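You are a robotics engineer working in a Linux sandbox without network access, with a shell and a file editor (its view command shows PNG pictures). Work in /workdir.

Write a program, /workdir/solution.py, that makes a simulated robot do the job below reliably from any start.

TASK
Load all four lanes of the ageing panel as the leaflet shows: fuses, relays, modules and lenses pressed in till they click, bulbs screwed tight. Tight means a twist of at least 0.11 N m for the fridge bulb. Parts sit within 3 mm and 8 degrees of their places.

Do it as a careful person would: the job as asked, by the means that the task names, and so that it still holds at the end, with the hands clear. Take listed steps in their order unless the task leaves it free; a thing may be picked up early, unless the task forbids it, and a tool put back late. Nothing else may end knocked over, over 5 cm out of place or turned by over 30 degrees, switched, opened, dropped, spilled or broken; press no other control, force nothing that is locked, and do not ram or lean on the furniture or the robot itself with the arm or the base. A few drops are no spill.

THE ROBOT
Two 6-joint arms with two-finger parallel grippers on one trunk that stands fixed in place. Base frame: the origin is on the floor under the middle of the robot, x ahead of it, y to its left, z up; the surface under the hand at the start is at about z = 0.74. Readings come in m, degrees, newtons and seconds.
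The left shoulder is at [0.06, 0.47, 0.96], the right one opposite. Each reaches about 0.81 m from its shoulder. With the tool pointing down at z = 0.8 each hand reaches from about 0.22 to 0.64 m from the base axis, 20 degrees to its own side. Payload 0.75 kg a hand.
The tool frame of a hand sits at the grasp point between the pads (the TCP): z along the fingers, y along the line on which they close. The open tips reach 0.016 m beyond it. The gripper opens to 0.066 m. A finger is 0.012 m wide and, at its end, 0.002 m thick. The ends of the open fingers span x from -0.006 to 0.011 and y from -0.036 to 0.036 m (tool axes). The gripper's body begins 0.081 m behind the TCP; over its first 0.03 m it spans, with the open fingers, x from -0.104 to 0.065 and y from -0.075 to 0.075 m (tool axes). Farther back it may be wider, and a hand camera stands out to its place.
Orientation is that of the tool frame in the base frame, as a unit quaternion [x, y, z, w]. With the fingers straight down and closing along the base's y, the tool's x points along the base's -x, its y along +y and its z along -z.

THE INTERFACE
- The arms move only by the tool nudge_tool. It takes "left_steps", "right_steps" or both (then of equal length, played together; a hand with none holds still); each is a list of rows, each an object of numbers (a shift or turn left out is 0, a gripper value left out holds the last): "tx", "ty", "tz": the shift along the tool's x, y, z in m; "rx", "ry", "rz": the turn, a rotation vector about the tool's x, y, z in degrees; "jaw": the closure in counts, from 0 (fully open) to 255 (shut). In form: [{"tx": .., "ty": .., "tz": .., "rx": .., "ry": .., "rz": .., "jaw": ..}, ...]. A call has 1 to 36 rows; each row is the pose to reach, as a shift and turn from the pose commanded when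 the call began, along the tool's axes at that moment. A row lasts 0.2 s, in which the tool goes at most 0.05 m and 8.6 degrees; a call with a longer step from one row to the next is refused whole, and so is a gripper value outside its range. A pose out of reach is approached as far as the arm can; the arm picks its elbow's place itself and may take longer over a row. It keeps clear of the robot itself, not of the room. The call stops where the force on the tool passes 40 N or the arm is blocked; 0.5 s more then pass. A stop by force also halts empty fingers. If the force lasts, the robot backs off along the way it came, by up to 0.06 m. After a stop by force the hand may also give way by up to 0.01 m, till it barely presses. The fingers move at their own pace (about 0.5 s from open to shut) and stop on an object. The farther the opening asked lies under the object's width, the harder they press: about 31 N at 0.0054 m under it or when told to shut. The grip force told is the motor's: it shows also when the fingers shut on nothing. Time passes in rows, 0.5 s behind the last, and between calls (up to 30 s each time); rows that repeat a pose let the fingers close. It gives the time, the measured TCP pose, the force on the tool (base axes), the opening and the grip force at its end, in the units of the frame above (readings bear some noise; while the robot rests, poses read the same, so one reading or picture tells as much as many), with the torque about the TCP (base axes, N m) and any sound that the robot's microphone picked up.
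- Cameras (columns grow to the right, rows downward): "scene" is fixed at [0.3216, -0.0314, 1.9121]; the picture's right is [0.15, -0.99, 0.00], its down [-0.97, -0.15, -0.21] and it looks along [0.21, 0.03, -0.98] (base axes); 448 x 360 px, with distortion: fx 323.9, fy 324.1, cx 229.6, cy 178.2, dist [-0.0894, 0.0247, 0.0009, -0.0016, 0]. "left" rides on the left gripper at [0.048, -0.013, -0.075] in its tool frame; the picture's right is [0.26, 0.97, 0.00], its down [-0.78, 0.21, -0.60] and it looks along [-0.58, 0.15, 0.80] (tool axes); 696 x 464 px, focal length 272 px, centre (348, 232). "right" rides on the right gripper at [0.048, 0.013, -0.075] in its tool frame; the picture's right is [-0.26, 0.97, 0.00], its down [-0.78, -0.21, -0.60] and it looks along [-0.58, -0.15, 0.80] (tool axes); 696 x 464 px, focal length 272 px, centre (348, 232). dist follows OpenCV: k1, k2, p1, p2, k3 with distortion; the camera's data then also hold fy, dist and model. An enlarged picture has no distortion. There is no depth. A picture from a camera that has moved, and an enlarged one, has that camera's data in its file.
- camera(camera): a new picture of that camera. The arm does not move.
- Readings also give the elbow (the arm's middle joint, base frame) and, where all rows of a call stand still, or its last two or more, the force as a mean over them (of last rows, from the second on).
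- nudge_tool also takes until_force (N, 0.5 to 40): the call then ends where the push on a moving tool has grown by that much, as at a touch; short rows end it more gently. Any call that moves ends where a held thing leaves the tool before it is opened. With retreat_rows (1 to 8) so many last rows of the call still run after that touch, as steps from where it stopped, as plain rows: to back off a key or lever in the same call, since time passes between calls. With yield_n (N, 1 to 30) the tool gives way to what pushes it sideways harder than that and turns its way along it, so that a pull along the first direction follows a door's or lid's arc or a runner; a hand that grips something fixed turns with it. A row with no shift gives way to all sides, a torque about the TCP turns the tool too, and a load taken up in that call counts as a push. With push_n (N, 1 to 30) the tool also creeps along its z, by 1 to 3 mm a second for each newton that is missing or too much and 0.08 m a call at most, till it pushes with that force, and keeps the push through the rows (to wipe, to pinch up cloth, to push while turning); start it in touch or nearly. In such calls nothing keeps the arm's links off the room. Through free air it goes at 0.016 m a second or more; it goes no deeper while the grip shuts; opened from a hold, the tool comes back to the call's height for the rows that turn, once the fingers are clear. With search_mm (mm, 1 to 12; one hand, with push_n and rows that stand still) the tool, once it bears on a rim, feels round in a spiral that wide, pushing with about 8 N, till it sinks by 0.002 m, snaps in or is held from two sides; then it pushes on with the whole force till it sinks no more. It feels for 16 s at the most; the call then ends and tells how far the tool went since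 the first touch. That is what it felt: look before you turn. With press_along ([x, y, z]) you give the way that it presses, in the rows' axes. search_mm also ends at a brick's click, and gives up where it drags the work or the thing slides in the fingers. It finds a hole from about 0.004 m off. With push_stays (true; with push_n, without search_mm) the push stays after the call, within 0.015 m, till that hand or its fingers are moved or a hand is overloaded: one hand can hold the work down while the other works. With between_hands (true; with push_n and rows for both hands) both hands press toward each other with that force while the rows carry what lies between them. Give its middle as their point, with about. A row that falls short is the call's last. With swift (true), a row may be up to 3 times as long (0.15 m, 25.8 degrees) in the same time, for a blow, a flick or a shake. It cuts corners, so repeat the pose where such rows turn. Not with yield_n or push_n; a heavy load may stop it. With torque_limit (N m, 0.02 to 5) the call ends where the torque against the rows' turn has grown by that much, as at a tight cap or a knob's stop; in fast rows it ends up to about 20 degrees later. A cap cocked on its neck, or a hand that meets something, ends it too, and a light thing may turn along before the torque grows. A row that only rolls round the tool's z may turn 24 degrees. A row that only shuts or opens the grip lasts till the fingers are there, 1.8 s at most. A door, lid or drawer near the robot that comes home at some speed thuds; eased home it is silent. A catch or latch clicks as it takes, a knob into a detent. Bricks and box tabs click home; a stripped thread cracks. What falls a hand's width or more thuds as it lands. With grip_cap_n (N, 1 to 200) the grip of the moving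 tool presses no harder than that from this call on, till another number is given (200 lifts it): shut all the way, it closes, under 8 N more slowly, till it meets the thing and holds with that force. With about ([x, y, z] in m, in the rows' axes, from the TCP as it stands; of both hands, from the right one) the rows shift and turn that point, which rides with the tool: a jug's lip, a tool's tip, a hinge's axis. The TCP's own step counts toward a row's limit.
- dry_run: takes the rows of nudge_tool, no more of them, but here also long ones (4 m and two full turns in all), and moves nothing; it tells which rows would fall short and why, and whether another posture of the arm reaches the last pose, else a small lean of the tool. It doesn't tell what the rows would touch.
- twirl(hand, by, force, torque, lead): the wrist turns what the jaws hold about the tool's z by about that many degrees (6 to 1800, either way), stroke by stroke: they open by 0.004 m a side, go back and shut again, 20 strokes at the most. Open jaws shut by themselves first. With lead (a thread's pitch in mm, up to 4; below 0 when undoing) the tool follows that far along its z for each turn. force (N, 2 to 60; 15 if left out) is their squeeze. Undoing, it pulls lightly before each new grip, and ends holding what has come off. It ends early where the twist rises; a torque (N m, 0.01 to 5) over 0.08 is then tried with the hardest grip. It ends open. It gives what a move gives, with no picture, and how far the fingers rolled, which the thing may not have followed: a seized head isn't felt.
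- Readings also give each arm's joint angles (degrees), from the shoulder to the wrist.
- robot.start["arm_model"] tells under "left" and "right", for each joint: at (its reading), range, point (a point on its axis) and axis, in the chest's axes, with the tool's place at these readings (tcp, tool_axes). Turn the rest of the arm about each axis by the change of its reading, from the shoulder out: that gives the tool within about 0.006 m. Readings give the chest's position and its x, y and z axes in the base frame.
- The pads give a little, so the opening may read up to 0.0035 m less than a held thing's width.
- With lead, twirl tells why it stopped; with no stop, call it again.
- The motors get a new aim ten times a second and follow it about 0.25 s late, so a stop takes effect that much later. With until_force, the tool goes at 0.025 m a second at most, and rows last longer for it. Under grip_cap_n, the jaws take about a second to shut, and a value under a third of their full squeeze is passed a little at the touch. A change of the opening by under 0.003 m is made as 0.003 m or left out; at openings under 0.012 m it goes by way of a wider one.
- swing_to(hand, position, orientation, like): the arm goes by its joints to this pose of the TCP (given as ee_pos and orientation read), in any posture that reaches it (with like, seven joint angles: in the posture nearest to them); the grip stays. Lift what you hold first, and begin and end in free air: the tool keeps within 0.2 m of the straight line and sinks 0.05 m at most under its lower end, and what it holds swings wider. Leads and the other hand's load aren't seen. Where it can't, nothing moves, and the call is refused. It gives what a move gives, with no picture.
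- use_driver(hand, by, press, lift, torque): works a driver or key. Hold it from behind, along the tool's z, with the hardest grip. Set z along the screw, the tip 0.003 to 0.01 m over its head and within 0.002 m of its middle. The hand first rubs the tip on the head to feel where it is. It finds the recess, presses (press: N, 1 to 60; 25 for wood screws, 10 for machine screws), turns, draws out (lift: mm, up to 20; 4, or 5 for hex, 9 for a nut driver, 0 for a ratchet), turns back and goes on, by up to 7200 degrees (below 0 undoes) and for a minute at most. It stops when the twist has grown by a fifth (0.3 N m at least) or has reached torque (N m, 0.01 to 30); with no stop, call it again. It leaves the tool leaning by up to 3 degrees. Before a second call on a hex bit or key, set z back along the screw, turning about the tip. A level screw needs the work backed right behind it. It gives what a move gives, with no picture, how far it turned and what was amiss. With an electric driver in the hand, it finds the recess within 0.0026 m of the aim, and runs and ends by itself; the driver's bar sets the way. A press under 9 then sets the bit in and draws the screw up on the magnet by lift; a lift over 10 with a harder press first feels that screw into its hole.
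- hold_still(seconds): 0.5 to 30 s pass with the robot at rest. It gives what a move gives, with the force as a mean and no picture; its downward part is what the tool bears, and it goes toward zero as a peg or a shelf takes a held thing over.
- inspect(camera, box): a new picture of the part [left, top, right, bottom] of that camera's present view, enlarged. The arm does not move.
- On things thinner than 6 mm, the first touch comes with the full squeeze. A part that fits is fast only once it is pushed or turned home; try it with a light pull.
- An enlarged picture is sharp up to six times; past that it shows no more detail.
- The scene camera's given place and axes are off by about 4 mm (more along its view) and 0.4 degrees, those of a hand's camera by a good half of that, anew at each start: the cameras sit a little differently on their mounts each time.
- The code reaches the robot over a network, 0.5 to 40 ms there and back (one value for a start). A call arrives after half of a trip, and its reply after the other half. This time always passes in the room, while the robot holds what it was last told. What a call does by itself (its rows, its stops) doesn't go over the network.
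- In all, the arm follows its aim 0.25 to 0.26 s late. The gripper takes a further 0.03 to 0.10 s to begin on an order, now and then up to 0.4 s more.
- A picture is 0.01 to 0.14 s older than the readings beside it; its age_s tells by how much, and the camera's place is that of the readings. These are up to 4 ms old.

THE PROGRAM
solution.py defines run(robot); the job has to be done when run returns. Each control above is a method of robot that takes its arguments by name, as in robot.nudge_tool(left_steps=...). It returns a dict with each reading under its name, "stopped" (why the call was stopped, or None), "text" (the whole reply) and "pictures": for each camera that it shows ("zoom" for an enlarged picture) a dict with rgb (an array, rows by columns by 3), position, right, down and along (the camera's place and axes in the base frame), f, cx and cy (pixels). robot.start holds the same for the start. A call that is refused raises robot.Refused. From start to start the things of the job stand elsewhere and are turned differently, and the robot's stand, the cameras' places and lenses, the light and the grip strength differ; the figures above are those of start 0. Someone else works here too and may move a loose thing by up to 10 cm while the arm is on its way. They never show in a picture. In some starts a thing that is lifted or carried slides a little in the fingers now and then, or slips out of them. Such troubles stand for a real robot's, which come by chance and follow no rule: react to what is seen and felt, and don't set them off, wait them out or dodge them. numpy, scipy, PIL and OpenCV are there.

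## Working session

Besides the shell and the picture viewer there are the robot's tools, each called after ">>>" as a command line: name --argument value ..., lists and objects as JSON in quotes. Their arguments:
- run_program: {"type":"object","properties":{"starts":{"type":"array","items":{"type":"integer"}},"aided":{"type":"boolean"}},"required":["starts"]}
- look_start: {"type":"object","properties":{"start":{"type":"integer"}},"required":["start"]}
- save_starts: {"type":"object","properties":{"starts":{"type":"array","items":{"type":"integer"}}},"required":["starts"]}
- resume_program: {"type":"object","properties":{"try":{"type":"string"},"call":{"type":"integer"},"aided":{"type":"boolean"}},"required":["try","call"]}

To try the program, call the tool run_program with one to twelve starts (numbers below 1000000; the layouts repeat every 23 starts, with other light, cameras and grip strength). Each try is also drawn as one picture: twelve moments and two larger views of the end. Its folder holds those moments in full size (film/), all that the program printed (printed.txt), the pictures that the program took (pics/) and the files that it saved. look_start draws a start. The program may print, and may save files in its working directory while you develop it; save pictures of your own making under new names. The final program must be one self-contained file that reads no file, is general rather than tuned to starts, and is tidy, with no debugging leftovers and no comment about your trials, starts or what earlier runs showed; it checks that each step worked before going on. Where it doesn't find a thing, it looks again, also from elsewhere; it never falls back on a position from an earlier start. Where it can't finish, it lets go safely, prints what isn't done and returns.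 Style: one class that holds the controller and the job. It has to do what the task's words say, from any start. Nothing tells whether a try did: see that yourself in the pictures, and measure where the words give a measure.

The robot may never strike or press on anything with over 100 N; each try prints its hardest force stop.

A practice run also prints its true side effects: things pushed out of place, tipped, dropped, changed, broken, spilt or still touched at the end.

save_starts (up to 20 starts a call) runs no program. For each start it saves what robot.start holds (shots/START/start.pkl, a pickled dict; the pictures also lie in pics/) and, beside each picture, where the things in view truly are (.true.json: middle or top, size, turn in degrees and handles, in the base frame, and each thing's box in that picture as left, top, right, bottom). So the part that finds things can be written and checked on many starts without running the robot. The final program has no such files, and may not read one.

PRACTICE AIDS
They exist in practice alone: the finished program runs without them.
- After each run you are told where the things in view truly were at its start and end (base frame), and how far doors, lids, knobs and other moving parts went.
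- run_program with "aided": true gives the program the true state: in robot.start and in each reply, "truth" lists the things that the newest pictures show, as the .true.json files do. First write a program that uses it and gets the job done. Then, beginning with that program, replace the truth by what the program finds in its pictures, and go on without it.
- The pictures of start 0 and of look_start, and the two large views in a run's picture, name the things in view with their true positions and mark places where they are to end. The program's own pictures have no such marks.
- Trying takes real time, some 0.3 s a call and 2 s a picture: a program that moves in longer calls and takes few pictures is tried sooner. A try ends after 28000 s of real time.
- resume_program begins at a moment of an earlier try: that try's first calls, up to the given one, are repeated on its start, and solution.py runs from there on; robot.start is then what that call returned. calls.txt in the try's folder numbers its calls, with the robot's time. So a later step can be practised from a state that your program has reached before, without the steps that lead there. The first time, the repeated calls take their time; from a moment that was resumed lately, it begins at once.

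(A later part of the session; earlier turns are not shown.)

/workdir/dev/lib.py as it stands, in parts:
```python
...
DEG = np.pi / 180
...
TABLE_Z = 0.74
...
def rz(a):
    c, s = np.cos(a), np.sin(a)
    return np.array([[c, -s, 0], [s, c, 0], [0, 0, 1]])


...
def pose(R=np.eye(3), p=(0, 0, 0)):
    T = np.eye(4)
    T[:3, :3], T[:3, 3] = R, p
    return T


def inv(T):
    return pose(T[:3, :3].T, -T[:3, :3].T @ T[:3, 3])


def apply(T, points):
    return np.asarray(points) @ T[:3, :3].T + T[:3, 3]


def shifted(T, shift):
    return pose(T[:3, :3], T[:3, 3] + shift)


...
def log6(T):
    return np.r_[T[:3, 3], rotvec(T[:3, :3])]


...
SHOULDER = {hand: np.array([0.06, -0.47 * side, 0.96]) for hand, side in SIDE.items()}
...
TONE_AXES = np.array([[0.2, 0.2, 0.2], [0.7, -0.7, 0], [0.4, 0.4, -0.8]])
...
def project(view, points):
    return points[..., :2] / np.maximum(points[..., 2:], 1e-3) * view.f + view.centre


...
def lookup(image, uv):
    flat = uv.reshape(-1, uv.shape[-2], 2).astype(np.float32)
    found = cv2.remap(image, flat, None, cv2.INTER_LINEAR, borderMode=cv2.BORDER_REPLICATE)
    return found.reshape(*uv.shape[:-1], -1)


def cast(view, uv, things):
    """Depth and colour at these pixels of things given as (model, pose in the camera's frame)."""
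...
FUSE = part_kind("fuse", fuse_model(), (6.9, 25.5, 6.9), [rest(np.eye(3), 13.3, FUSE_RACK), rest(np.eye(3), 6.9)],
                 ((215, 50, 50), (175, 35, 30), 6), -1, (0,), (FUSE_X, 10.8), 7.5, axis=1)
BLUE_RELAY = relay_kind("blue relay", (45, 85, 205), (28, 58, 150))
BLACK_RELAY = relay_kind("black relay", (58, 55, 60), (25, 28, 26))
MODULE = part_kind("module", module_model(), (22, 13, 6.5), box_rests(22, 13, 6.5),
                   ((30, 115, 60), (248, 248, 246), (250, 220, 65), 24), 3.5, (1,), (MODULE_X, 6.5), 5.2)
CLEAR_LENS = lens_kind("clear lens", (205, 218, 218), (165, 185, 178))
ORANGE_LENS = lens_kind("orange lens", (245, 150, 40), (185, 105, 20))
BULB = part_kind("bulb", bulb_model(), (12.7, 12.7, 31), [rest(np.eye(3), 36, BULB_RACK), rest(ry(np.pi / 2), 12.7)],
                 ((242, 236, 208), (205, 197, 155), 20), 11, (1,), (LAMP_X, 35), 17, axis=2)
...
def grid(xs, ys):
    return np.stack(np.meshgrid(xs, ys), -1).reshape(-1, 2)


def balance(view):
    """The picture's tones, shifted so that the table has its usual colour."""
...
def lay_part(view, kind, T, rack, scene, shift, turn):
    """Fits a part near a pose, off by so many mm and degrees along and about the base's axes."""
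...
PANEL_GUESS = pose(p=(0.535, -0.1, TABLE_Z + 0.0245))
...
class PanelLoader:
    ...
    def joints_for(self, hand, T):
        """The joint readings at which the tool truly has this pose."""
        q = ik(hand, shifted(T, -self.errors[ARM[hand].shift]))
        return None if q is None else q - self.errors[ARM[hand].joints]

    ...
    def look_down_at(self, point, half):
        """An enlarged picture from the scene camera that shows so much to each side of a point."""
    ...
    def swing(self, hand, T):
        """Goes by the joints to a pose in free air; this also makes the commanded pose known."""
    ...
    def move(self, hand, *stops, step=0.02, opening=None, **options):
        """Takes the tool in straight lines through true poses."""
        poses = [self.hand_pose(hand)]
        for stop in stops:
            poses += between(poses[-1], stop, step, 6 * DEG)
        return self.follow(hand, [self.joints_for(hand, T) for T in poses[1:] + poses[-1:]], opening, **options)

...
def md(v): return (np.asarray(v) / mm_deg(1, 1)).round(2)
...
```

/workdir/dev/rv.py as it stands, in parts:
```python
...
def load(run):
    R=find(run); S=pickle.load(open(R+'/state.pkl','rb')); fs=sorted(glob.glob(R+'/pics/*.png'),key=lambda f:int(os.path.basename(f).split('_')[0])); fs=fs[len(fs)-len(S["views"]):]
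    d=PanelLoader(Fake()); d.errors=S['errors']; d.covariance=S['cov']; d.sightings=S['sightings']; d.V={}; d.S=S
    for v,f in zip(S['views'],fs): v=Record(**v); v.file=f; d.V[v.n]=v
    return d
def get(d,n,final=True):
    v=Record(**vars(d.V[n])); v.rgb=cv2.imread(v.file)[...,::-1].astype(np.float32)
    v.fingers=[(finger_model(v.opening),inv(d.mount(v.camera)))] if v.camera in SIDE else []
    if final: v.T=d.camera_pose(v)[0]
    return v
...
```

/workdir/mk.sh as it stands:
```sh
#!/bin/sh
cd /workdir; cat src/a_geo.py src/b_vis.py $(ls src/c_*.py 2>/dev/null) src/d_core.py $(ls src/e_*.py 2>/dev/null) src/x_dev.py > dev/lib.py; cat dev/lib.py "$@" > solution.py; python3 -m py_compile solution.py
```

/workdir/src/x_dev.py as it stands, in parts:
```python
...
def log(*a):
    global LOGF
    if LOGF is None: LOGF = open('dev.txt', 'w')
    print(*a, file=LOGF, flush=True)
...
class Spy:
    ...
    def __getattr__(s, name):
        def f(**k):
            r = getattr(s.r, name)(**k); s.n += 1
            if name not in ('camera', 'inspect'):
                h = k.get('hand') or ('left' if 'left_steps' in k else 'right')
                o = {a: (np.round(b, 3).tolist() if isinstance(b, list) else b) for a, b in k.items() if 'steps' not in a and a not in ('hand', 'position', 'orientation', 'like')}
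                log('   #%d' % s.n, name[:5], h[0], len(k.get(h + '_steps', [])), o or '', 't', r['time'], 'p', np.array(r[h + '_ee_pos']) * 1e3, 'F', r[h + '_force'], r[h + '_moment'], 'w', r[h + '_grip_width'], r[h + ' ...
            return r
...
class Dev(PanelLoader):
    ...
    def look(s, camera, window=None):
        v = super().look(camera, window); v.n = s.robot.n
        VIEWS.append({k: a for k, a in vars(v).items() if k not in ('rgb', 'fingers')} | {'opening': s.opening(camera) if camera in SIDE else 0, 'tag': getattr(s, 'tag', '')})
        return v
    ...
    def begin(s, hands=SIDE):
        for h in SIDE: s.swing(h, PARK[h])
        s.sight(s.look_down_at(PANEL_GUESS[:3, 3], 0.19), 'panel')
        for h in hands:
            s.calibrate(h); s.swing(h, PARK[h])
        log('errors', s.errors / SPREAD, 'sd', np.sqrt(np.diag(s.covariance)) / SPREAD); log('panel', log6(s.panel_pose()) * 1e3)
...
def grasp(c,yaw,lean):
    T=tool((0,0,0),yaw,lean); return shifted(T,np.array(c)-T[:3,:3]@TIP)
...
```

View /workdir/start0/pics/000_scene.png

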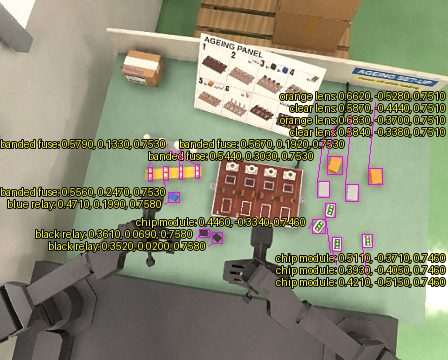

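```bash
cd /workdir; ./mk.sh; export OMP_NUM_THREADS=1; python3 dev/rv.py 20 2 1 26 27 28 29; ls shots/0 shots/0/pics; cat shots/0/pics/000_scene.true.json | head -c 1500; cat dev/mont.py
```

```text
shots/0:
pics
start.pkl

shots/0/pics:
000_left.json
000_left.png
000_left.true.json
000_right.json
000_right.png
000_right.true.json
000_scene.json
000_scene.png
000_scene.true.json
{"time_s": 0.0, "things": [{"name": "banded fuse", "centre": [0.544, 0.303, 0.753], "size": [0.051, 0.014, 0.014], "yaw": 12.0, "tilt": 9, "foot_top_z": [0.745, 0.761], "box": [148, 167, 152, 181]}, {"name": "banded fuse", "centre": [0.556, 0.247, 0.753], "size": [0.051, 0.014, 0.014], "yaw": 12.0, "tilt": 9, "foot_top_z": [0.745, 0.761], "box": [163, 166, 168, 180]}, {"name": "banded fuse", "centre": [0.567, 0.192, 0.753], "size": [0.051, 0.014, 0.014], "yaw": 12.0, "tilt": 9, "foot_top_z": [0.745, 0.761], "box": [179, 165, 182, 179]}, {"name": "banded fuse", "centre": [0.579, 0.133, 0.753], "size": [0.051, 0.014, 0.014], "yaw": 12.0, "tilt": 9, "foot_top_z": [0.745, 0.761], "box": [195, 164, 199, 178]}, {"name": "blue relay", "centre": [0.349, 0.263, 0.758], "size": [0.028, 0.022, 0.036], "yaw": -117.0, "tilt": 0, "foot_top_z": [0.74, 0.776]}, {"name": "black relay", "centre": [0.361, 0.069, 0.758], "size": [0.028, 0.022, 0.036], "yaw": -86.0, "tilt": 0, "foot_top_z": [0.74, 0.776], "box": [199, 229, 209, 237]}, {"name": "black relay", "centre": [0.352, 0.02, 0.758], "size": [0.028, 0.022, 0.036], "yaw": -123.0, "tilt": 0, "foot_top_z": [0.74, 0.776], "box": [212, 232, 222, 243]}, {"name": "blue relay", "centre": [0.471, 0.199, 0.758], "size": [0.028, 0.022, 0.036], "yaw": -109.0, "tilt": 0, "foot_top_z": [0.74, 0.776], "box": [168, 192, 179, 202]}, {"name": "chip module", "centre": [0.446, -0.334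, 0.746], "size": [0.026, 0.044, 0.013], "yaw": -121.0, "tilt": 0, "foot_top_zimport sys, cv2, numpy as np
def mont(ims, cols, out=None, scale=1.0, labels=None):
    h=max(i.shape[0] for i in ims); w=max(i.shape[1] for i in ims)
    rows=(len(ims)+cols-1)//cols
    M=np.zeros((rows*h,cols*w,3),np.uint8)
    for k,i in enumerate(ims):
        i=i.copy()
        if i.ndim==2: i=cv2.cvtColor(i,cv2.COLOR_GRAY2BGR)
        if labels: cv2.putText(i,str(labels[k]),(4,16),cv2.FONT_HERSHEY_SIMPLEX,0.5,(0,0,255),1)
        M[k//cols*h:k//cols*h+i.shape[0],k%cols*w:k%cols*w+i.shape[1]]=i
    if scale!=1: M=cv2.resize(M,None,fx=scale,fy=scale,interpolation=cv2.INTER_AREA if scale<1 else cv2.INTER_CUBIC)
    if out: cv2.imwrite(out,M)
    return M
if __name__=='__main__':
    out=sys.argv[1]; cols=int(sys.argv[2]); sc=float(sys.argv[3])
    mont([cv2.imread(f) for f in sys.argv[4:]],cols,out,sc,[f.split('/')[-1][:-4] for f in sys.argv[4:]])
```

View /workdir/v/a.png

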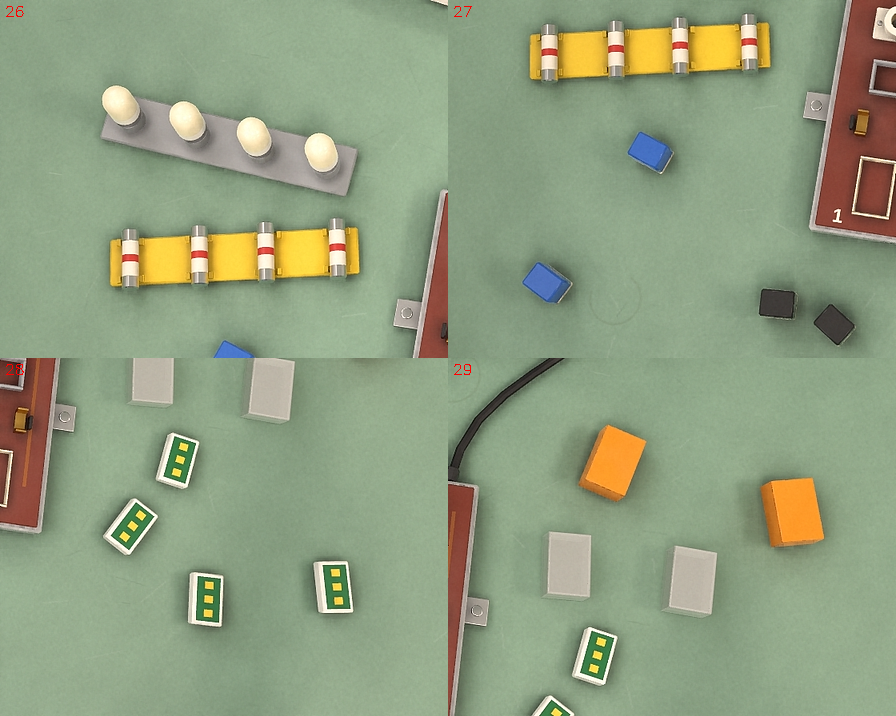

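```bash
cd /workdir; ls runs/005_start3 runs/005_start3/pics; cat runs/005_start3/calls.txt | cut -c1-200; export OMP_NUM_THREADS=1; python3 dev/rv.py 20 4 0.8 c 31 35 39 49 53 58 62 66 71 75 83 89
```

```text
runs/005_start3:
calls.txt
film
film.png
pics
printed.txt
solution.py

runs/005_start3/pics:
000_left.json
000_left.png
000_right.json
000_right.png
000_scene.json
000_scene.png
002_scene.json
002_scene.png
003_zoom.json
003_zoom.png
004_zoom.json
004_zoom.png
005_zoom.json
005_zoom.png
1 2.6 s nudge_tool
2 2.6 s camera
3 2.6 s inspect
4 2.7 s inspect
5 2.7 s inspect
```

View /workdir/v/a.png

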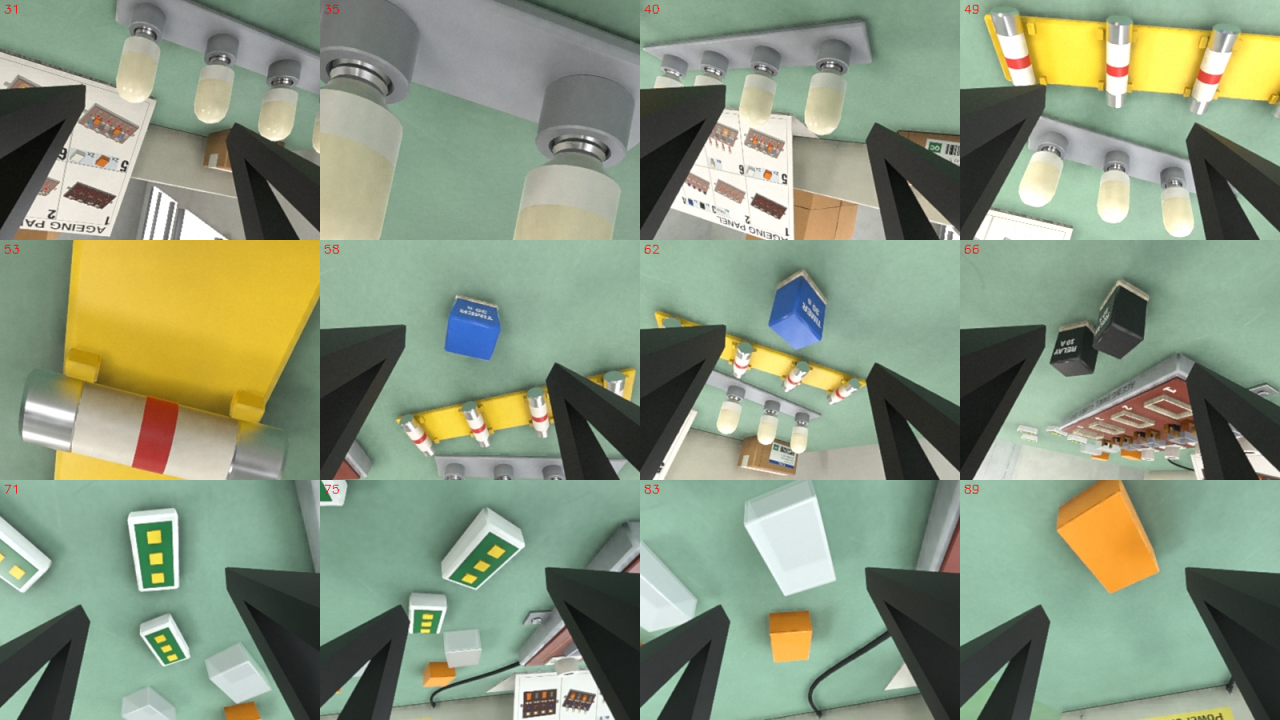

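```bash
cd /workdir; python3 - <<'E'
import re
s=open('src/x_dev.py').read()
s=s.replace("r = getattr(s.r, name)(**k); s.n += 1","r = getattr(s.r, name)(**k); s.n += 1; s.last = r")
s=s.replace("'tag': getattr(s, 'tag', '')})","'tag': getattr(s, 'tag', ''), 'truth': s.robot.last.get('truth')})")
open('src/x_dev.py','w').write(s)
E
cat > dev/e13.py <<'E'
def go(d):
    d.begin(); d.tag='tile'; things=[]
    v=d.look_down_at(PANEL_GUESS[:3,3],0.19)
    pic=d.robot.start['pictures']['scene']; size=np.array(pic['rgb'].shape[1::-1])
    whole=Record(T=v.T,f=pic['f'],centre=np.array([pic['cx'],pic['cy']]))
    for x in (0.33,0.52,0.71):
        for y in (-0.58,-0.38,0.08,0.3):
            d.look_down_at([x,y,0.75],0.15)
            for t in d.robot.last['truth']:
                if not any(np.allclose(t['centre'],u['centre'],atol=0.003) for u in things): things.append(t)
    log(things); d.tag='hover'; done=set()
    for t in things:
        n=t['name']
        if n in done or not any(k in n for k in ('fuse','relay','module','lens','bulb')) or 'rack' in n or 'socket' in n or t['size'][0]>0.07: continue
        done.add(n); c=np.array(t['centre']); h='left' if c[1]>-0.1 else 'right'
        r=np.hypot(*(c-SHOULDER[h])[:2]); lean=50 if r>0.66 else 35
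        yaw=np.arctan2(*(c-SHOULDER[h])[1::-1])/DEG*0.7
        T=grasp(c+[0,0,0.05 if 'bulb' in n else 0.045],yaw,lean); T=shifted(T,-0.02*T[:3,2])
        if d.joints_for(h,T) is None: continue
        d.swing(h,shifted(T,[0,0,0.07])); d.move(h,T); d.look(h); d.move(h,shifted(T,[0,0,0.07]))
E
./mk.sh dev/e13.py
```

```text
(no output)
```

>>> run_program --starts '[101,102,103,104,105,106,32,37]' --aided true

```text
start 101: the program ran to its end; ended at 63 s after 62 calls; force stops 0; side effects: none; picture: runs/021_start101/film.png
truly, at the start (base frame, m): banded fuse middle [0.565, 0.336, 0.753], turned 1.0 degrees; banded fuse middle [0.566, 0.278, 0.753], turned 1.0 degrees; banded fuse middle [0.566, 0.222, 0.753], turned 1.0 degrees; banded fuse middle [0.567, 0.162, 0.753], turned 1.0 degrees; blue relay middle [0.381, 0.303, 0.758], turned -58.0 degrees; black relay middle [0.434, 0.15, 0.758], turned -97.0 degrees; black relay middle [0.536, 0.111, 0.758], turned -85.0 degrees; blue relay middle [0.49, 0.159, 0.758], turned -53.0 degrees; chip module middle [0.455, -0.312, 0.746], turned -90.0 degrees; chip module middle [0.384, -0.304, 0.746], turned -63.0 degrees; chip module middle [0.483, -0.406, 0.746], turned -95.0 degrees; chip module middle [0.433, -0.515, 0.746], turned -130.0 degrees; clear lens middle [0.548, -0.328, 0.751], turned -85.0 degrees; orange lens middle [0.552, -0.465, 0.751], turned -83.0 degrees; clear lens middle [0.689, -0.393, 0.751], turned -67.0 degrees; orange lens middle [0.705, -0.548, 0.751], turned -94.0 degrees
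truly, at the end (base frame, m): banded fuse middle [0.565, 0.336, 0.753], turned 1.0 degrees; banded fuse middle [0.566, 0.278, 0.753], turned 1.0 degrees; banded fuse middle [0.566, 0.222, 0.753], turned 1.0 degrees; banded fuse middle [0.567, 0.162, 0.753], turned 1.0 degrees; black relay middle [0.434, 0.15, 0.758], turned -97.0 degrees; black relay middle [0.536, 0.111, 0.758], turned -85.0 degrees; blue relay middle [0.49, 0.159, 0.758], turned -53.0 degrees; chip module middle [0.455, -0.312, 0.746], turned -90.0 degrees; chip module middle [0.384, -0.304, 0.746], turned -63.0 degrees; chip module middle [0.483, -0.406, 0.746], turned -95.0 degrees; clear lens middle [0.548, -0.328, 0.751], turned -85.0 degrees; orange lens middle [0.552, -0.465, 0.751], turned -83.0 degrees; clear lens middle [0.689, -0.393, 0.751], turned -67.0 degrees; orange lens middle [0.705, -0.548, 0.751], turned -94.0 degrees; fridge bulb middle [0.636, 0.349, 0.776], turned -92.0 degrees; fridge bulb middle [0.634, 0.291, 0.776], turned -92.0 degrees

start 102: the program ran to its end; ended at 64 s after 62 calls; force stops 0; side effects: none; picture: runs/021_start102/film.png
truly, at the start (base frame, m): banded fuse middle [0.545, 0.341, 0.753], turned 1.0 degrees; banded fuse middle [0.546, 0.283, 0.753], turned 1.0 degrees; banded fuse middle [0.548, 0.227, 0.753], turned 1.0 degrees; banded fuse middle [0.549, 0.167, 0.753], turned 1.0 degrees; blue relay middle [0.403, 0.244, 0.758], turned -71.0 degrees; black relay middle [0.371, 0.06, 0.758], turned -77.0 degrees; black relay middle [0.36, 0.111, 0.758], turned -65.0 degrees; blue relay middle [0.464, 0.273, 0.758], turned -88.0 degrees; chip module middle [0.437, -0.319, 0.746], turned -106.0 degrees; chip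 module middle [0.528, -0.318, 0.746], turned -79.0 degrees; chip module middle [0.438, -0.404, 0.746], turned -86.0 degrees; chip module middle [0.518, -0.42, 0.746], turned -90.0 degrees; clear lens middle [0.671, -0.343, 0.751], turned -66.0 degrees; orange lens middle [0.647, -0.454, 0.751], turned -83.0 degrees; clear lens middle [0.589, -0.381, 0.751], turned -90.0 degrees; orange lens middle [0.5, -0.544, 0.751], turned -106.0 degrees
truly, at the end (base frame, m): banded fuse middle [0.545, 0.341, 0.753], turned 1.0 degrees; banded fuse middle [0.546, 0.283, 0.753], turned 1.0 degrees; banded fuse middle [0.548, 0.227, 0.753], turned 1.0 degrees; banded fuse middle [0.549, 0.167, 0.753], turned 1.0 degrees; blue relay middle [0.403, 0.244, 0.758], turned -71.0 degrees; black relay middle [0.371, 0.06, 0.758], turned -77.0 degrees; black relay middle [0.36, 0.111, 0.758], turned -65.0 degrees; blue relay middle [0.464, 0.273, 0.758], turned -88.0 degrees; chip module middle [0.437, -0.319, 0.746], turned -106.0 degrees; chip module middle [0.528, -0.318, 0.746], turned -79.0 degrees; chip module middle [0.438, -0.404, 0.746], turned -86.0 degrees; chip module middle [0.518, -0.42, 0.746], turned -90.0 degrees; clear lens middle [0.671, -0.343, 0.751], turned -66.0 degrees; orange lens middle [0.647, -0.454, 0.751], turned -83.0 degrees; clear lens middle [0.589, -0.381, 0.751], turned -90.0 degrees; fridge bulb middle [0.634, 0.296, 0.776], turned -79.0 degrees

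start 103: the program ran to its end; ended at 70 s after 66 calls; force stops 0; side effects: none; picture: runs/021_start103/film.png
truly, at the start (base frame, m): banded fuse middle [0.554, 0.309, 0.753], turned -4.0 degrees; banded fuse middle [0.55, 0.251, 0.753], turned -4.0 degrees; banded fuse middle [0.546, 0.196, 0.753], turned -4.0 degrees; banded fuse middle [0.542, 0.136, 0.753], turned -4.0 degrees; blue relay middle [0.405, 0.307, 0.758], turned -60.0 degrees; black relay middle [0.396, 0.107, 0.758], turned -120.0 degrees; black relay middle [0.466, 0.102, 0.758], turned -69.0 degrees; blue relay middle [0.383, 0.229, 0.758], turned -94.0 degrees; chip module middle [0.519, -0.334, 0.746], turned -125.0 degrees; chip module middle [0.422, -0.335, 0.746], turned -51.0 degrees; chip module middle [0.448, -0.434, 0.746], turned -56.0 degrees; chip module middle [0.491, -0.531, 0.746], turned -60.0 degrees; clear lens middle [0.657, -0.321, 0.751], turned -110.0 degrees; orange lens middle [0.671, -0.479, 0.751], turned -124.0 degrees; clear lens middle [0.662, -0.395, 0.751], turned -109.0 degrees; orange lens middle [0.584, -0.549, 0.751], turned -80.0 degrees
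truly, at the end (base frame, m): banded fuse middle [0.554, 0.309, 0.753], turned -4.0 degrees; banded fuse middle [0.55, 0.251, 0.753], turned -4.0 degrees; banded fuse middle [0.546, 0.196, 0.753], turned -4.0 degrees; banded fuse middle [0.542, 0.136, 0.753], turned -4.0 degrees; blue relay middle [0.405, 0.307, 0.758], turned -60.0 degrees; black relay middle [0.396, 0.107, 0.758], turned -120.0 degrees; black relay middle [0.466, 0.102, 0.758], turned -69.0 degrees; blue relay middle [0.383, 0.229, 0.758], turned -94.0 degrees; chip module middle [0.519, -0.334, 0.746], turned -125.0 degrees; chip module middle [0.422, -0.335, 0.746], turned -51.0 degrees; chip module middle [0.448, -0.434, 0.746], turned -56.0 degrees; chip module middle [0.491, -0.531, 0.746], turned -60.0 degrees; clear lens middle [0.657, -0.321, 0.751], turned -110.0 degrees; orange lens middle [0.671, -0.479, 0.751], turned -124.0 degrees; clear lens middle [0.662, -0.395, 0.751], turned -109.0 degrees; orange lens middle [0.584, -0.549, 0.751], turned -80.0 degrees

start 104: the program ran to its end; ended at 70 s after 66 calls; force stops 0; side effects: none; picture: runs/021_start104/film.png
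truly, at the start (base frame, m): banded fuse middle [0.557, 0.295, 0.753], turned 2.0 degrees; banded fuse middle [0.558, 0.237, 0.753], turned 2.0 degrees; banded fuse middle [0.56, 0.181, 0.753], turned 2.0 degrees; banded fuse middle [0.562, 0.121, 0.753], turned 2.0 degrees; blue relay middle [0.415, 0.172, 0.758], turned -110.0 degrees; black relay middle [0.364, 0.137, 0.758], turned -121.0 degrees; black relay middle [0.493, 0.171, 0.758], turned -95.0 degrees; blue relay middle [0.428, 0.235, 0.758], turned -105.0 degrees; chip module middle [0.444, -0.331, 0.746], turned -56.0 degrees; chip module middle [0.51, -0.392, 0.746], turned -96.0 degrees; chip module middle [0.418, -0.482, 0.746], turned -71.0 degrees; chip module middle [0.395, -0.404, 0.746], turned -80.0 degrees; clear lens middle [0.658, -0.318, 0.751], turned -67.0 degrees; orange lens middle [0.673, -0.494, 0.751], turned -96.0 degrees; clear lens middle [0.572, -0.337, 0.751], turned -81.0 degrees; orange lens middle [0.588, -0.463, 0.751], turned -95.0 degrees
truly, at the end (base frame, m): banded fuse middle [0.557, 0.295, 0.753], turned 2.0 degrees; banded fuse middle [0.558, 0.237, 0.753], turned 2.0 degrees; banded fuse middle [0.56, 0.181, 0.753], turned 2.0 degrees; banded fuse middle [0.562, 0.121, 0.753], turned 2.0 degrees; blue relay middle [0.415, 0.172, 0.758], turned -110.0 degrees; black relay middle [0.364, 0.137, 0.758], turned -121.0 degrees; black relay middle [0.493, 0.171, 0.758], turned -95.0 degrees; blue relay middle [0.428, 0.235, 0.758], turned -105.0 degrees; chip module middle [0.444, -0.331, 0.746], turned -56.0 degrees; chip module middle [0.51, -0.392, 0.746], turned -96.0 degrees; chip module middle [0.418, -0.482, 0.746], turned -71.0 degrees; chip module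 middle [0.395, -0.404, 0.746], turned -80.0 degrees; clear lens middle [0.658, -0.318, 0.751], turned -67.0 degrees; orange lens middle [0.673, -0.494, 0.751], turned -96.0 degrees; clear lens middle [0.572, -0.337, 0.751], turned -81.0 degrees; orange lens middle [0.588, -0.463, 0.751], turned -95.0 degrees

start 105: the program ran to its end; ended at 63 s after 62 calls; force stops 0; side effects: none; picture: runs/021_start105/film.png
truly, at the start (base frame, m): banded fuse middle [0.575, 0.34, 0.753], turned -5.0 degrees; banded fuse middle [0.57, 0.282, 0.753], turned -5.0 degrees; banded fuse middle [0.565, 0.227, 0.753], turned -5.0 degrees; banded fuse middle [0.56, 0.167, 0.753], turned -5.0 degrees; blue relay middle [0.38, 0.298, 0.758], turned -109.0 degrees; black relay middle [0.395, 0.122, 0.758], turned -110.0 degrees; black relay middle [0.498, 0.109, 0.758], turned -102.0 degrees; blue relay middle [0.373, 0.222, 0.758], turned -90.0 degrees; chip module middle [0.441, -0.303, 0.746], turned -89.0 degrees; chip module middle [0.402, -0.377, 0.746], turned -119.0 degrees; chip module middle [0.495, -0.379, 0.746], turned -122.0 degrees; chip module middle [0.466, -0.529, 0.746], turned -104.0 degrees; clear lens middle [0.575, -0.322, 0.751], turned -115.0 degrees; orange lens middle [0.497, -0.464, 0.751], turned -52.0 degrees; clear lens middle [0.667, -0.308, 0.751], turned -103.0 degrees; orange lens middle [0.683, -0.451, 0.751], turned -60.0 degrees
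truly, at the end (base frame, m): banded fuse middle [0.575, 0.34, 0.753], turned -5.0 degrees; banded fuse middle [0.57, 0.282, 0.753], turned -5.0 degrees; banded fuse middle [0.565, 0.227, 0.753], turned -5.0 degrees; banded fuse middle [0.56, 0.167, 0.753], turned -5.0 degrees; black relay middle [0.395, 0.122, 0.758], turned -110.0 degrees; black relay middle [0.498, 0.109, 0.758], turned -102.0 degrees; blue relay middle [0.373, 0.222, 0.758], turned -90.0 degrees; chip module middle [0.441, -0.303, 0.746], turned -89.0 degrees; chip module middle [0.402, -0.377, 0.746], turned -119.0 degrees; chip module middle [0.495, -0.379, 0.746], turned -122.0 degrees; chip module middle [0.466, -0.529, 0.746], turned -104.0 degrees; clear lens middle [0.575, -0.322, 0.751], turned -115.0 degrees; orange lens middle [0.497, -0.464, 0.751], turned -52.0 degrees; clear lens middle [0.667, -0.308, 0.751], turned -103.0 degrees; orange lens middle [0.683, -0.451, 0.751], turned -60.0 degrees; fridge bulb middle [0.645, 0.353, 0.776], turned -90.0 degrees

start 106: the program ran to its end; ended at 64 s after 62 calls; force stops 0; side effects: none; picture: runs/021_start106/film.png
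truly, at the start (base frame, m): banded fuse middle [0.574, 0.308, 0.753], turned -4.0 degrees; banded fuse middle [0.57, 0.25, 0.753], turned -4.0 degrees; banded fuse middle [0.566, 0.194, 0.753], turned -4.0 degrees; banded fuse middle [0.562, 0.134, 0.753], turned -4.0 degrees; blue relay middle [0.358, 0.17, 0.758], turned -55.0 degrees; black relay middle [0.409, 0.13, 0.758], turned -95.0 degrees; black relay middle [0.492, 0.164, 0.758], turned -110.0 degrees; blue relay middle [0.412, 0.229, 0.758], turned -57.0 degrees; chip module middle [0.486, -0.309, 0.746], turned -86.0 degrees; chip module middle [0.39, -0.373, 0.746], turned -94.0 degrees; chip module middle [0.514, -0.443, 0.746], turned -94.0 degrees; chip module middle [0.493, -0.533, 0.746], turned -104.0 degrees; clear lens middle [0.595, -0.328, 0.751], turned -56.0 degrees; orange lens middle [0.516, -0.383, 0.751], turned -83.0 degrees; clear lens middle [0.677, -0.362, 0.751], turned -101.0 degrees; orange lens middle [0.568, -0.558, 0.751], turned -74.0 degrees
truly, at the end (base frame, m): banded fuse middle [0.574, 0.308, 0.753], turned -4.0 degrees; banded fuse middle [0.57, 0.25, 0.753], turned -4.0 degrees; banded fuse middle [0.566, 0.194, 0.753], turned -4.0 degrees; banded fuse middle [0.562, 0.134, 0.753], turned -4.0 degrees; blue relay middle [0.358, 0.17, 0.758], turned -55.0 degrees; black relay middle [0.409, 0.13, 0.758], turned -95.0 degrees; black relay middle [0.492, 0.164, 0.758], turned -110.0 degrees; blue relay middle [0.412, 0.229, 0.758], turned -57.0 degrees; chip module middle [0.486, -0.309, 0.746], turned -86.0 degrees; chip module middle [0.39, -0.373, 0.746], turned -94.0 degrees; chip module middle [0.514, -0.443, 0.746], turned -94.0 degrees; chip module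 middle [0.493, -0.533, 0.746], turned -104.0 degrees; clear lens middle [0.595, -0.328, 0.751], turned -56.0 degrees; orange lens middle [0.516, -0.383, 0.751], turned -83.0 degrees; clear lens middle [0.677, -0.362, 0.751], turned -101.0 degrees; orange lens middle [0.568, -0.558, 0.751], turned -74.0 degrees

start 32: the program ran to its end; ended at 64 s after 62 calls; force stops 0; side effects: none; picture: runs/021_start32/film.png
truly, at the start (base frame, m): banded fuse middle [0.565, 0.336, 0.753], turned 1.0 degrees; banded fuse middle [0.566, 0.278, 0.753], turned 1.0 degrees; banded fuse middle [0.566, 0.222, 0.753], turned 1.0 degrees; banded fuse middle [0.567, 0.162, 0.753], turned 1.0 degrees; blue relay middle [0.381, 0.303, 0.758], turned -58.0 degrees; black relay middle [0.434, 0.15, 0.758], turned -97.0 degrees; black relay middle [0.536, 0.111, 0.758], turned -85.0 degrees; blue relay middle [0.49, 0.159, 0.758], turned -53.0 degrees; chip module middle [0.455, -0.312, 0.746], turned -90.0 degrees; chip module middle [0.384, -0.304, 0.746], turned -63.0 degrees; chip module middle [0.483, -0.406, 0.746], turned -95.0 degrees; chip module middle [0.433, -0.515, 0.746], turned -130.0 degrees; clear lens middle [0.548, -0.328, 0.751], turned -85.0 degrees; orange lens middle [0.552, -0.465, 0.751], turned -83.0 degrees; clear lens middle [0.689, -0.393, 0.751], turned -67.0 degrees; orange lens middle [0.705, -0.548, 0.751], turned -94.0 degrees
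truly, at the end (base frame, m): banded fuse middle [0.565, 0.336, 0.753], turned 1.0 degrees; banded fuse middle [0.566, 0.278, 0.753], turned 1.0 degrees; banded fuse middle [0.566, 0.222, 0.753], turned 1.0 degrees; banded fuse middle [0.567, 0.162, 0.753], turned 1.0 degrees; blue relay middle [0.381, 0.303, 0.758], turned -58.0 degrees; black relay middle [0.434, 0.15, 0.758], turned -97.0 degrees; black relay middle [0.536, 0.111, 0.758], turned -85.0 degrees; blue relay middle [0.49, 0.159, 0.758], turned -53.0 degrees; chip module middle [0.455, -0.312, 0.746], turned -90.0 degrees; chip module middle [0.384, -0.304, 0.746], turned -63.0 degrees; chip module middle [0.483, -0.406, 0.746], turned -95.0 degrees; chip module middle [0.433, -0.515, 0.746], turned -130.0 degrees; clear lens middle [0.548, -0.328, 0.751], turned -85.0 degrees; orange lens middle [0.552, -0.465, 0.751], turned -83.0 degrees; clear lens middle [0.689, -0.393, 0.751], turned -67.0 degrees; orange lens middle [0.705, -0.548, 0.751], turned -94.0 degrees

start 37: the program ran to its end; ended at 63 s after 62 calls; force stops 0; side effects: none; picture: runs/021_start37/film.png
truly, at the start (base frame, m): banded fuse middle [0.574, 0.308, 0.753], turned -4.0 degrees; banded fuse middle [0.57, 0.25, 0.753], turned -4.0 degrees; banded fuse middle [0.566, 0.194, 0.753], turned -4.0 degrees; banded fuse middle [0.562, 0.134, 0.753], turned -4.0 degrees; blue relay middle [0.358, 0.17, 0.758], turned -55.0 degrees; black relay middle [0.409, 0.13, 0.758], turned -95.0 degrees; black relay middle [0.492, 0.164, 0.758], turned -110.0 degrees; blue relay middle [0.412, 0.229, 0.758], turned -57.0 degrees; chip module middle [0.486, -0.309, 0.746], turned -86.0 degrees; chip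 module middle [0.39, -0.373, 0.746], turned -94.0 degrees; chip module middle [0.514, -0.443, 0.746], turned -94.0 degrees; chip module middle [0.493, -0.533, 0.746], turned -104.0 degrees; clear lens middle [0.595, -0.328, 0.751], turned -56.0 degrees; orange lens middle [0.516, -0.383, 0.751], turned -83.0 degrees; clear lens middle [0.677, -0.362, 0.751], turned -101.0 degrees; orange lens middle [0.568, -0.558, 0.751], turned -74.0 degrees
truly, at the end (base frame, m): banded fuse middle [0.574, 0.308, 0.753], turned -4.0 degrees; banded fuse middle [0.57, 0.25, 0.753], turned -4.0 degrees; banded fuse middle [0.566, 0.194, 0.753], turned -4.0 degrees; banded fuse middle [0.562, 0.134, 0.753], turned -4.0 degrees; blue relay middle [0.358, 0.17, 0.758], turned -55.0 degrees; black relay middle [0.409, 0.13, 0.758], turned -95.0 degrees; black relay middle [0.492, 0.164, 0.758], turned -110.0 degrees; blue relay middle [0.412, 0.229, 0.758], turned -57.0 degrees; chip module middle [0.486, -0.309, 0.746], turned -86.0 degrees; chip module middle [0.39, -0.373, 0.746], turned -94.0 degrees; chip module middle [0.514, -0.443, 0.746], turned -94.0 degrees; chip module middle [0.493, -0.533, 0.746], turned -104.0 degrees; clear lens middle [0.595, -0.328, 0.751], turned -56.0 degrees; orange lens middle [0.516, -0.383, 0.751], turned -83.0 degrees; clear lens middle [0.677, -0.362, 0.751], turned -101.0 degrees; orange lens middle [0.568, -0.558, 0.751], turned -74.0 degrees
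```

```bash
cd /workdir; export OMP_NUM_THREADS=1; cat > dev/col1.py <<'E'
from rv import *
import collections
NAMES={'banded fuse':FUSE,'blue relay':BLUE_RELAY,'black relay':BLACK_RELAY,'chip module':MODULE,'clear lens':CLEAR_LENS,'orange lens':ORANGE_LENS,'fridge bulb':BULB}
def truepose(t):
    k=NAMES[t['name']]; return k,pose(rz((t['yaw']+90)*DEG),[*t['centre'][:2],TABLE_Z+k.rests[0].height])
def truths(d):
    out=[]
    for v in d.V.values():
        for t in v.truth or []:
            if t['name'] in NAMES and not any(np.allclose(t['centre'],u['centre'],atol=0.003) for u in out): out.append(t)
    return out
if __name__=='__main__':
  S=collections.defaultdict(list); E=collections.defaultdict(list)
  for R in sorted(glob.glob('/workdir/runs/021_*')):
    d=load(R); tr=truths(d)
    for n in d.V:
        if d.V[n].tag not in('tile','hover'): continue
        v=get(d,n); v.tones=balance(v); cam='scene' if v.camera=='scene' else 'hand'
        for t in tr:
            k,T=truepose(t); c=apply(inv(v.T),T[:3,3]); uv=project(v,c)
            if (uv<40).any() or (uv>v.size-40).any() or (cam=='hand' and (c[2]>0.2 or c[2]<0.05)): continue
            f=lay_part(v,k,T,k.rests[0].rack,[],(4,4,0),(0,0,0 if k is BULB else 3))
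            if f.share<0.55: continue
            Tc=inv(v.T)@f.T; u=project(v,apply(Tc,np.vstack(k.shape.ends))); g=grid(*np.linspace(u.min(0),u.max(0),30).T)
            g=g[((g>0)&(g<v.size-1)).all(1)]
            dep,col=cast(v,g,[(k.shape,Tc)]); beh,_=cast(v,g,v.fingers); ok=dep<beh
            seen=lookup(v.tones,g)
            for i,s in enumerate(k.shape.solids):
                for nm,cc in(('top',s.top),('side',s.side)):
                    m=ok&(np.linalg.norm(col-cc,axis=1)<0.3*np.linalg.norm(s.top-s.side)+1)
                    if m.sum()>8: S[k.name,tuple(int(x) for x in cc),cam].append(np.median(seen[m],0))
            E[k.name,cam].append(np.r_[md(log6(inv(pose(p=T[:3,3]))@f.T@inv(pose(T[:3,:3]))))[[0,1,5]],f.share,f.like])
  Ai=np.linalg.inv(TONE_AXES)
  for k in sorted(S): a=np.array(S[k]); print(k,len(a),(np.exp(Ai@a.mean(0))-12).round(),'sd',a.std(0).round(2))
  for k in sorted(E): a=np.array(E[k]); print(k,len(a),a.mean(0).round(2),a.std(0).round(2))
E
time python3 dev/col1.py
```

```text
('black relay', (25, 28, 26), 'hand') 13 [38. 50. 43.] sd [0.06 0.01 0.  ]
('black relay', (25, 28, 26), 'scene') 29 [45. 58. 49.] sd [0.13 0.01 0.01]
('black relay', (58, 55, 60), 'hand') 13 [57. 63. 59.] sd [0.06 0.01 0.01]
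('black relay', (58, 55, 60), 'scene') 29 [73. 81. 77.] sd [0.08 0.   0.01]
('black relay', (175, 165, 145), 'hand') 13 [122. 132. 108.] sd [0.03 0.01 0.01]
('black relay', (175, 165, 145), 'scene') 29 [116. 132. 108.] sd [0.05 0.02 0.02]
('blue relay', (28, 58, 150), 'hand') 20 [ 41.  79. 128.] sd [0.04 0.02 0.03]
('blue relay', (28, 58, 150), 'scene') 28 [ 52.  93. 140.] sd [0.07 0.05 0.09]
('blue relay', (45, 85, 205), 'hand') 20 [ 75. 128. 207.] sd [0.09 0.1  0.13]
('blue relay', (45, 85, 205), 'scene') 28 [ 82. 138. 220.] sd [0.03 0.04 0.05]
('blue relay', (175, 165, 145), 'hand') 20 [123. 134. 110.] sd [0.03 0.   0.01]
('blue relay', (175, 165, 145), 'scene') 28 [116. 134. 118.] sd [0.04 0.02 0.05]
('bulb', (120, 120, 122), 'hand') 3 [123. 137. 133.] sd [0.02 0.   0.  ]
('bulb', (120, 120, 122), 'scene') 4 [114. 127. 123.] sd [0.01 0.   0.01]
('bulb', (200, 200, 188), 'hand') 3 [191. 210. 191.] sd [0.01 0.01 0.01]
('bulb', (200, 200, 188), 'scene') 4 [202. 220. 201.] sd [0.02 0.   0.01]
('bulb', (205, 197, 155), 'hand') 3 [200. 213. 172.] sd [0.01 0.   0.01]
('bulb', (205, 197, 155), 'scene') 4 [215. 228. 187.] sd [0.01 0.   0.  ]
('bulb', (242, 236, 208), 'hand') 3 [219. 237. 212.] sd [0.04 0.01 0.04]
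('bulb', (242, 236, 208), 'scene') 4 [245. 263. 232.] sd [0.01 0.   0.  ]
('clear lens', (165, 185, 178), 'hand') 11 [156. 181. 165.] sd [0.03 0.   0.  ]
('clear lens', (165, 185, 178), 'scene') 28 [146. 174. 154.] sd [0.02 0.02 0.  ]
('clear lens', (205, 218, 218), 'hand') 11 [201. 221. 209.] sd [0.02 0.   0.  ]
('clear lens', (205, 218, 218), 'scene') 28 [181. 201. 188.] sd [0.02 0.   0.  ]
('fuse', (120, 125, 120), 'hand') 50 [121. 148. 102.] sd [0.03 0.11 0.28]
('fuse', (120, 125, 120), 'scene') 100 [113. 138. 108.] sd [0.02 0.04 0.07]
('fuse', (165, 165, 168), 'hand') 50 [172. 187. 175.] sd [0.03 0.01 0.  ]
('fuse', (165, 165, 168), 'scene') 100 [172. 189. 175.] sd [0.02 0.01 0.01]
('fuse', (175, 35, 30), 'hand') 2 [154.  85.  42.] sd [0.07 0.   0.02]
('fuse', (175, 35, 30), 'scene') 15 [153.  67.  40.] sd [0.02 0.04 0.05]
('fuse', (205, 198, 180), 'hand') 17 [161. 159. 111.] sd [0.04 0.01 0.02]
('fuse', (205, 198, 180), 'scene') 50 [179. 180. 133.] sd [0.05 0.01 0.03]
('fuse', (215, 50, 50), 'hand') 25 [203. 100.  85.] sd [0.04 0.05 0.04]
('fuse', (215, 50, 50), 'scene') 50 [204. 100.  85.] sd [0.02 0.04 0.01]
('fuse', (248, 244, 232), 'hand') 25 [241. 257. 237.] sd [0.02 0.01 0.02]
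('fuse', (248, 244, 232), 'scene') 50 [237. 251. 232.] sd [0.03 0.01 0.01]
('module', (30, 115, 60), 'hand') 36 [ 55. 130.  78.] sd [0.03 0.04 0.01]
('module', (30, 115, 60), 'scene') 118 [ 65. 132.  83.] sd [0.05 0.05 0.01]
('module', (195, 200, 192), 'hand') 18 [184. 203. 186.] sd [0.02 0.01 0.01]
('module', (195, 200, 192), 'scene') 56 [184. 205. 185.] sd [0.02 0.01 0.01]
('module', (230, 200, 55), 'hand') 54 [103. 134.  53.] sd [0.06 0.08 0.1 ]
('module', (230, 200, 55), 'scene') 66 [126. 167.  80.] sd [0.06 0.03 0.05]
('module', (248, 248, 246), 'hand') 18 [232. 251. 236.] sd [0.03 0.   0.01]
('module', (248, 248, 246), 'scene') 59 [199. 223. 204.] sd [0.02 0.02 0.01]
('module', (250, 220, 65), 'hand') 54 [236. 232.  78.] sd [0.03 0.03 0.05]
('module', (250, 220, 65), 'scene') 177 [201. 221. 104.] sd [0.02 0.01 0.05]
('orange lens', (185, 105, 20), 'hand') 13 [166. 110.  31.] sd [0.04 0.01 0.08]
('orange lens', (185, 105, 20), 'scene') 35 [166. 117.  46.] sd [0.07 0.03 0.13]
('orange lens', (245, 150, 40), 'hand') 13 [235. 170.  57.] sd [0.05 0.05 0.12]
('orange lens', (245, 150, 40), 'scene') 35 [227. 172.  69.] sd [0.02 0.03 0.07]
('black relay', 'hand') 13 [ 2.28  0.82 -0.41  0.72  0.36] [5.2  2.28 1.12 0.06 0.05]
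('black relay', 'scene') 29 [-1.53  0.41 -0.51  0.76  0.35] [5.81 2.14 1.16 0.11 0.09]
('blue relay', 'hand') 20 [0.91 0.33 0.06 0.73 0.25] [5.14 1.95 0.67 0.06 0.05]
('blue relay', 'scene') 28 [-2.02  0.87 -0.47  0.81  0.2 ] [5.56 2.26 1.27 0.1  0.03]
('bulb', 'hand') 3 [-3.06  1.1   0.    0.92  0.35] [2.46 4.45 0.   0.05 0.07]
('bulb', 'scene') 4 [-1.21  0.38  0.    0.88  0.42] [2.18 4.91 0.   0.02 0.01]
('clear lens', 'hand') 11 [-2.53  0.77  0.17  0.75  0.44] [4.18 3.57 0.73 0.1  0.08]
('clear lens', 'scene') 28 [-1.52 -2.36  0.03  0.92  0.28] [5.82 3.53 0.34 0.1  0.07]
('fuse', 'hand') 25 [-1.62  0.12 -0.34  0.69  0.13] [4.33 2.7  0.56 0.05 0.06]
('fuse', 'scene') 50 [-2.58 -0.54 -0.23  0.68  0.23] [5.2  2.34 0.69 0.06 0.04]
('module', 'hand') 18 [-1.73 -0.52  0.17  0.91  0.35] [5.34 1.99 0.36 0.07 0.04]
('module', 'scene') 59 [-2.82 -0.76 -0.03  0.91  0.12] [5.19 3.12 0.4  0.07 0.06]
('orange lens', 'hand') 13 [-1.09 -0.61 -0.32  0.79  0.58] [5.26 1.52 0.54 0.11 0.11]
('orange lens', 'scene') 35 [-1.66 -1.82 -0.18  0.81  0.3 ] [5.78 4.05 0.36 0.1  0.11]
real	0m38.062s
user	0m34.756s
sys	0m3.423s
```

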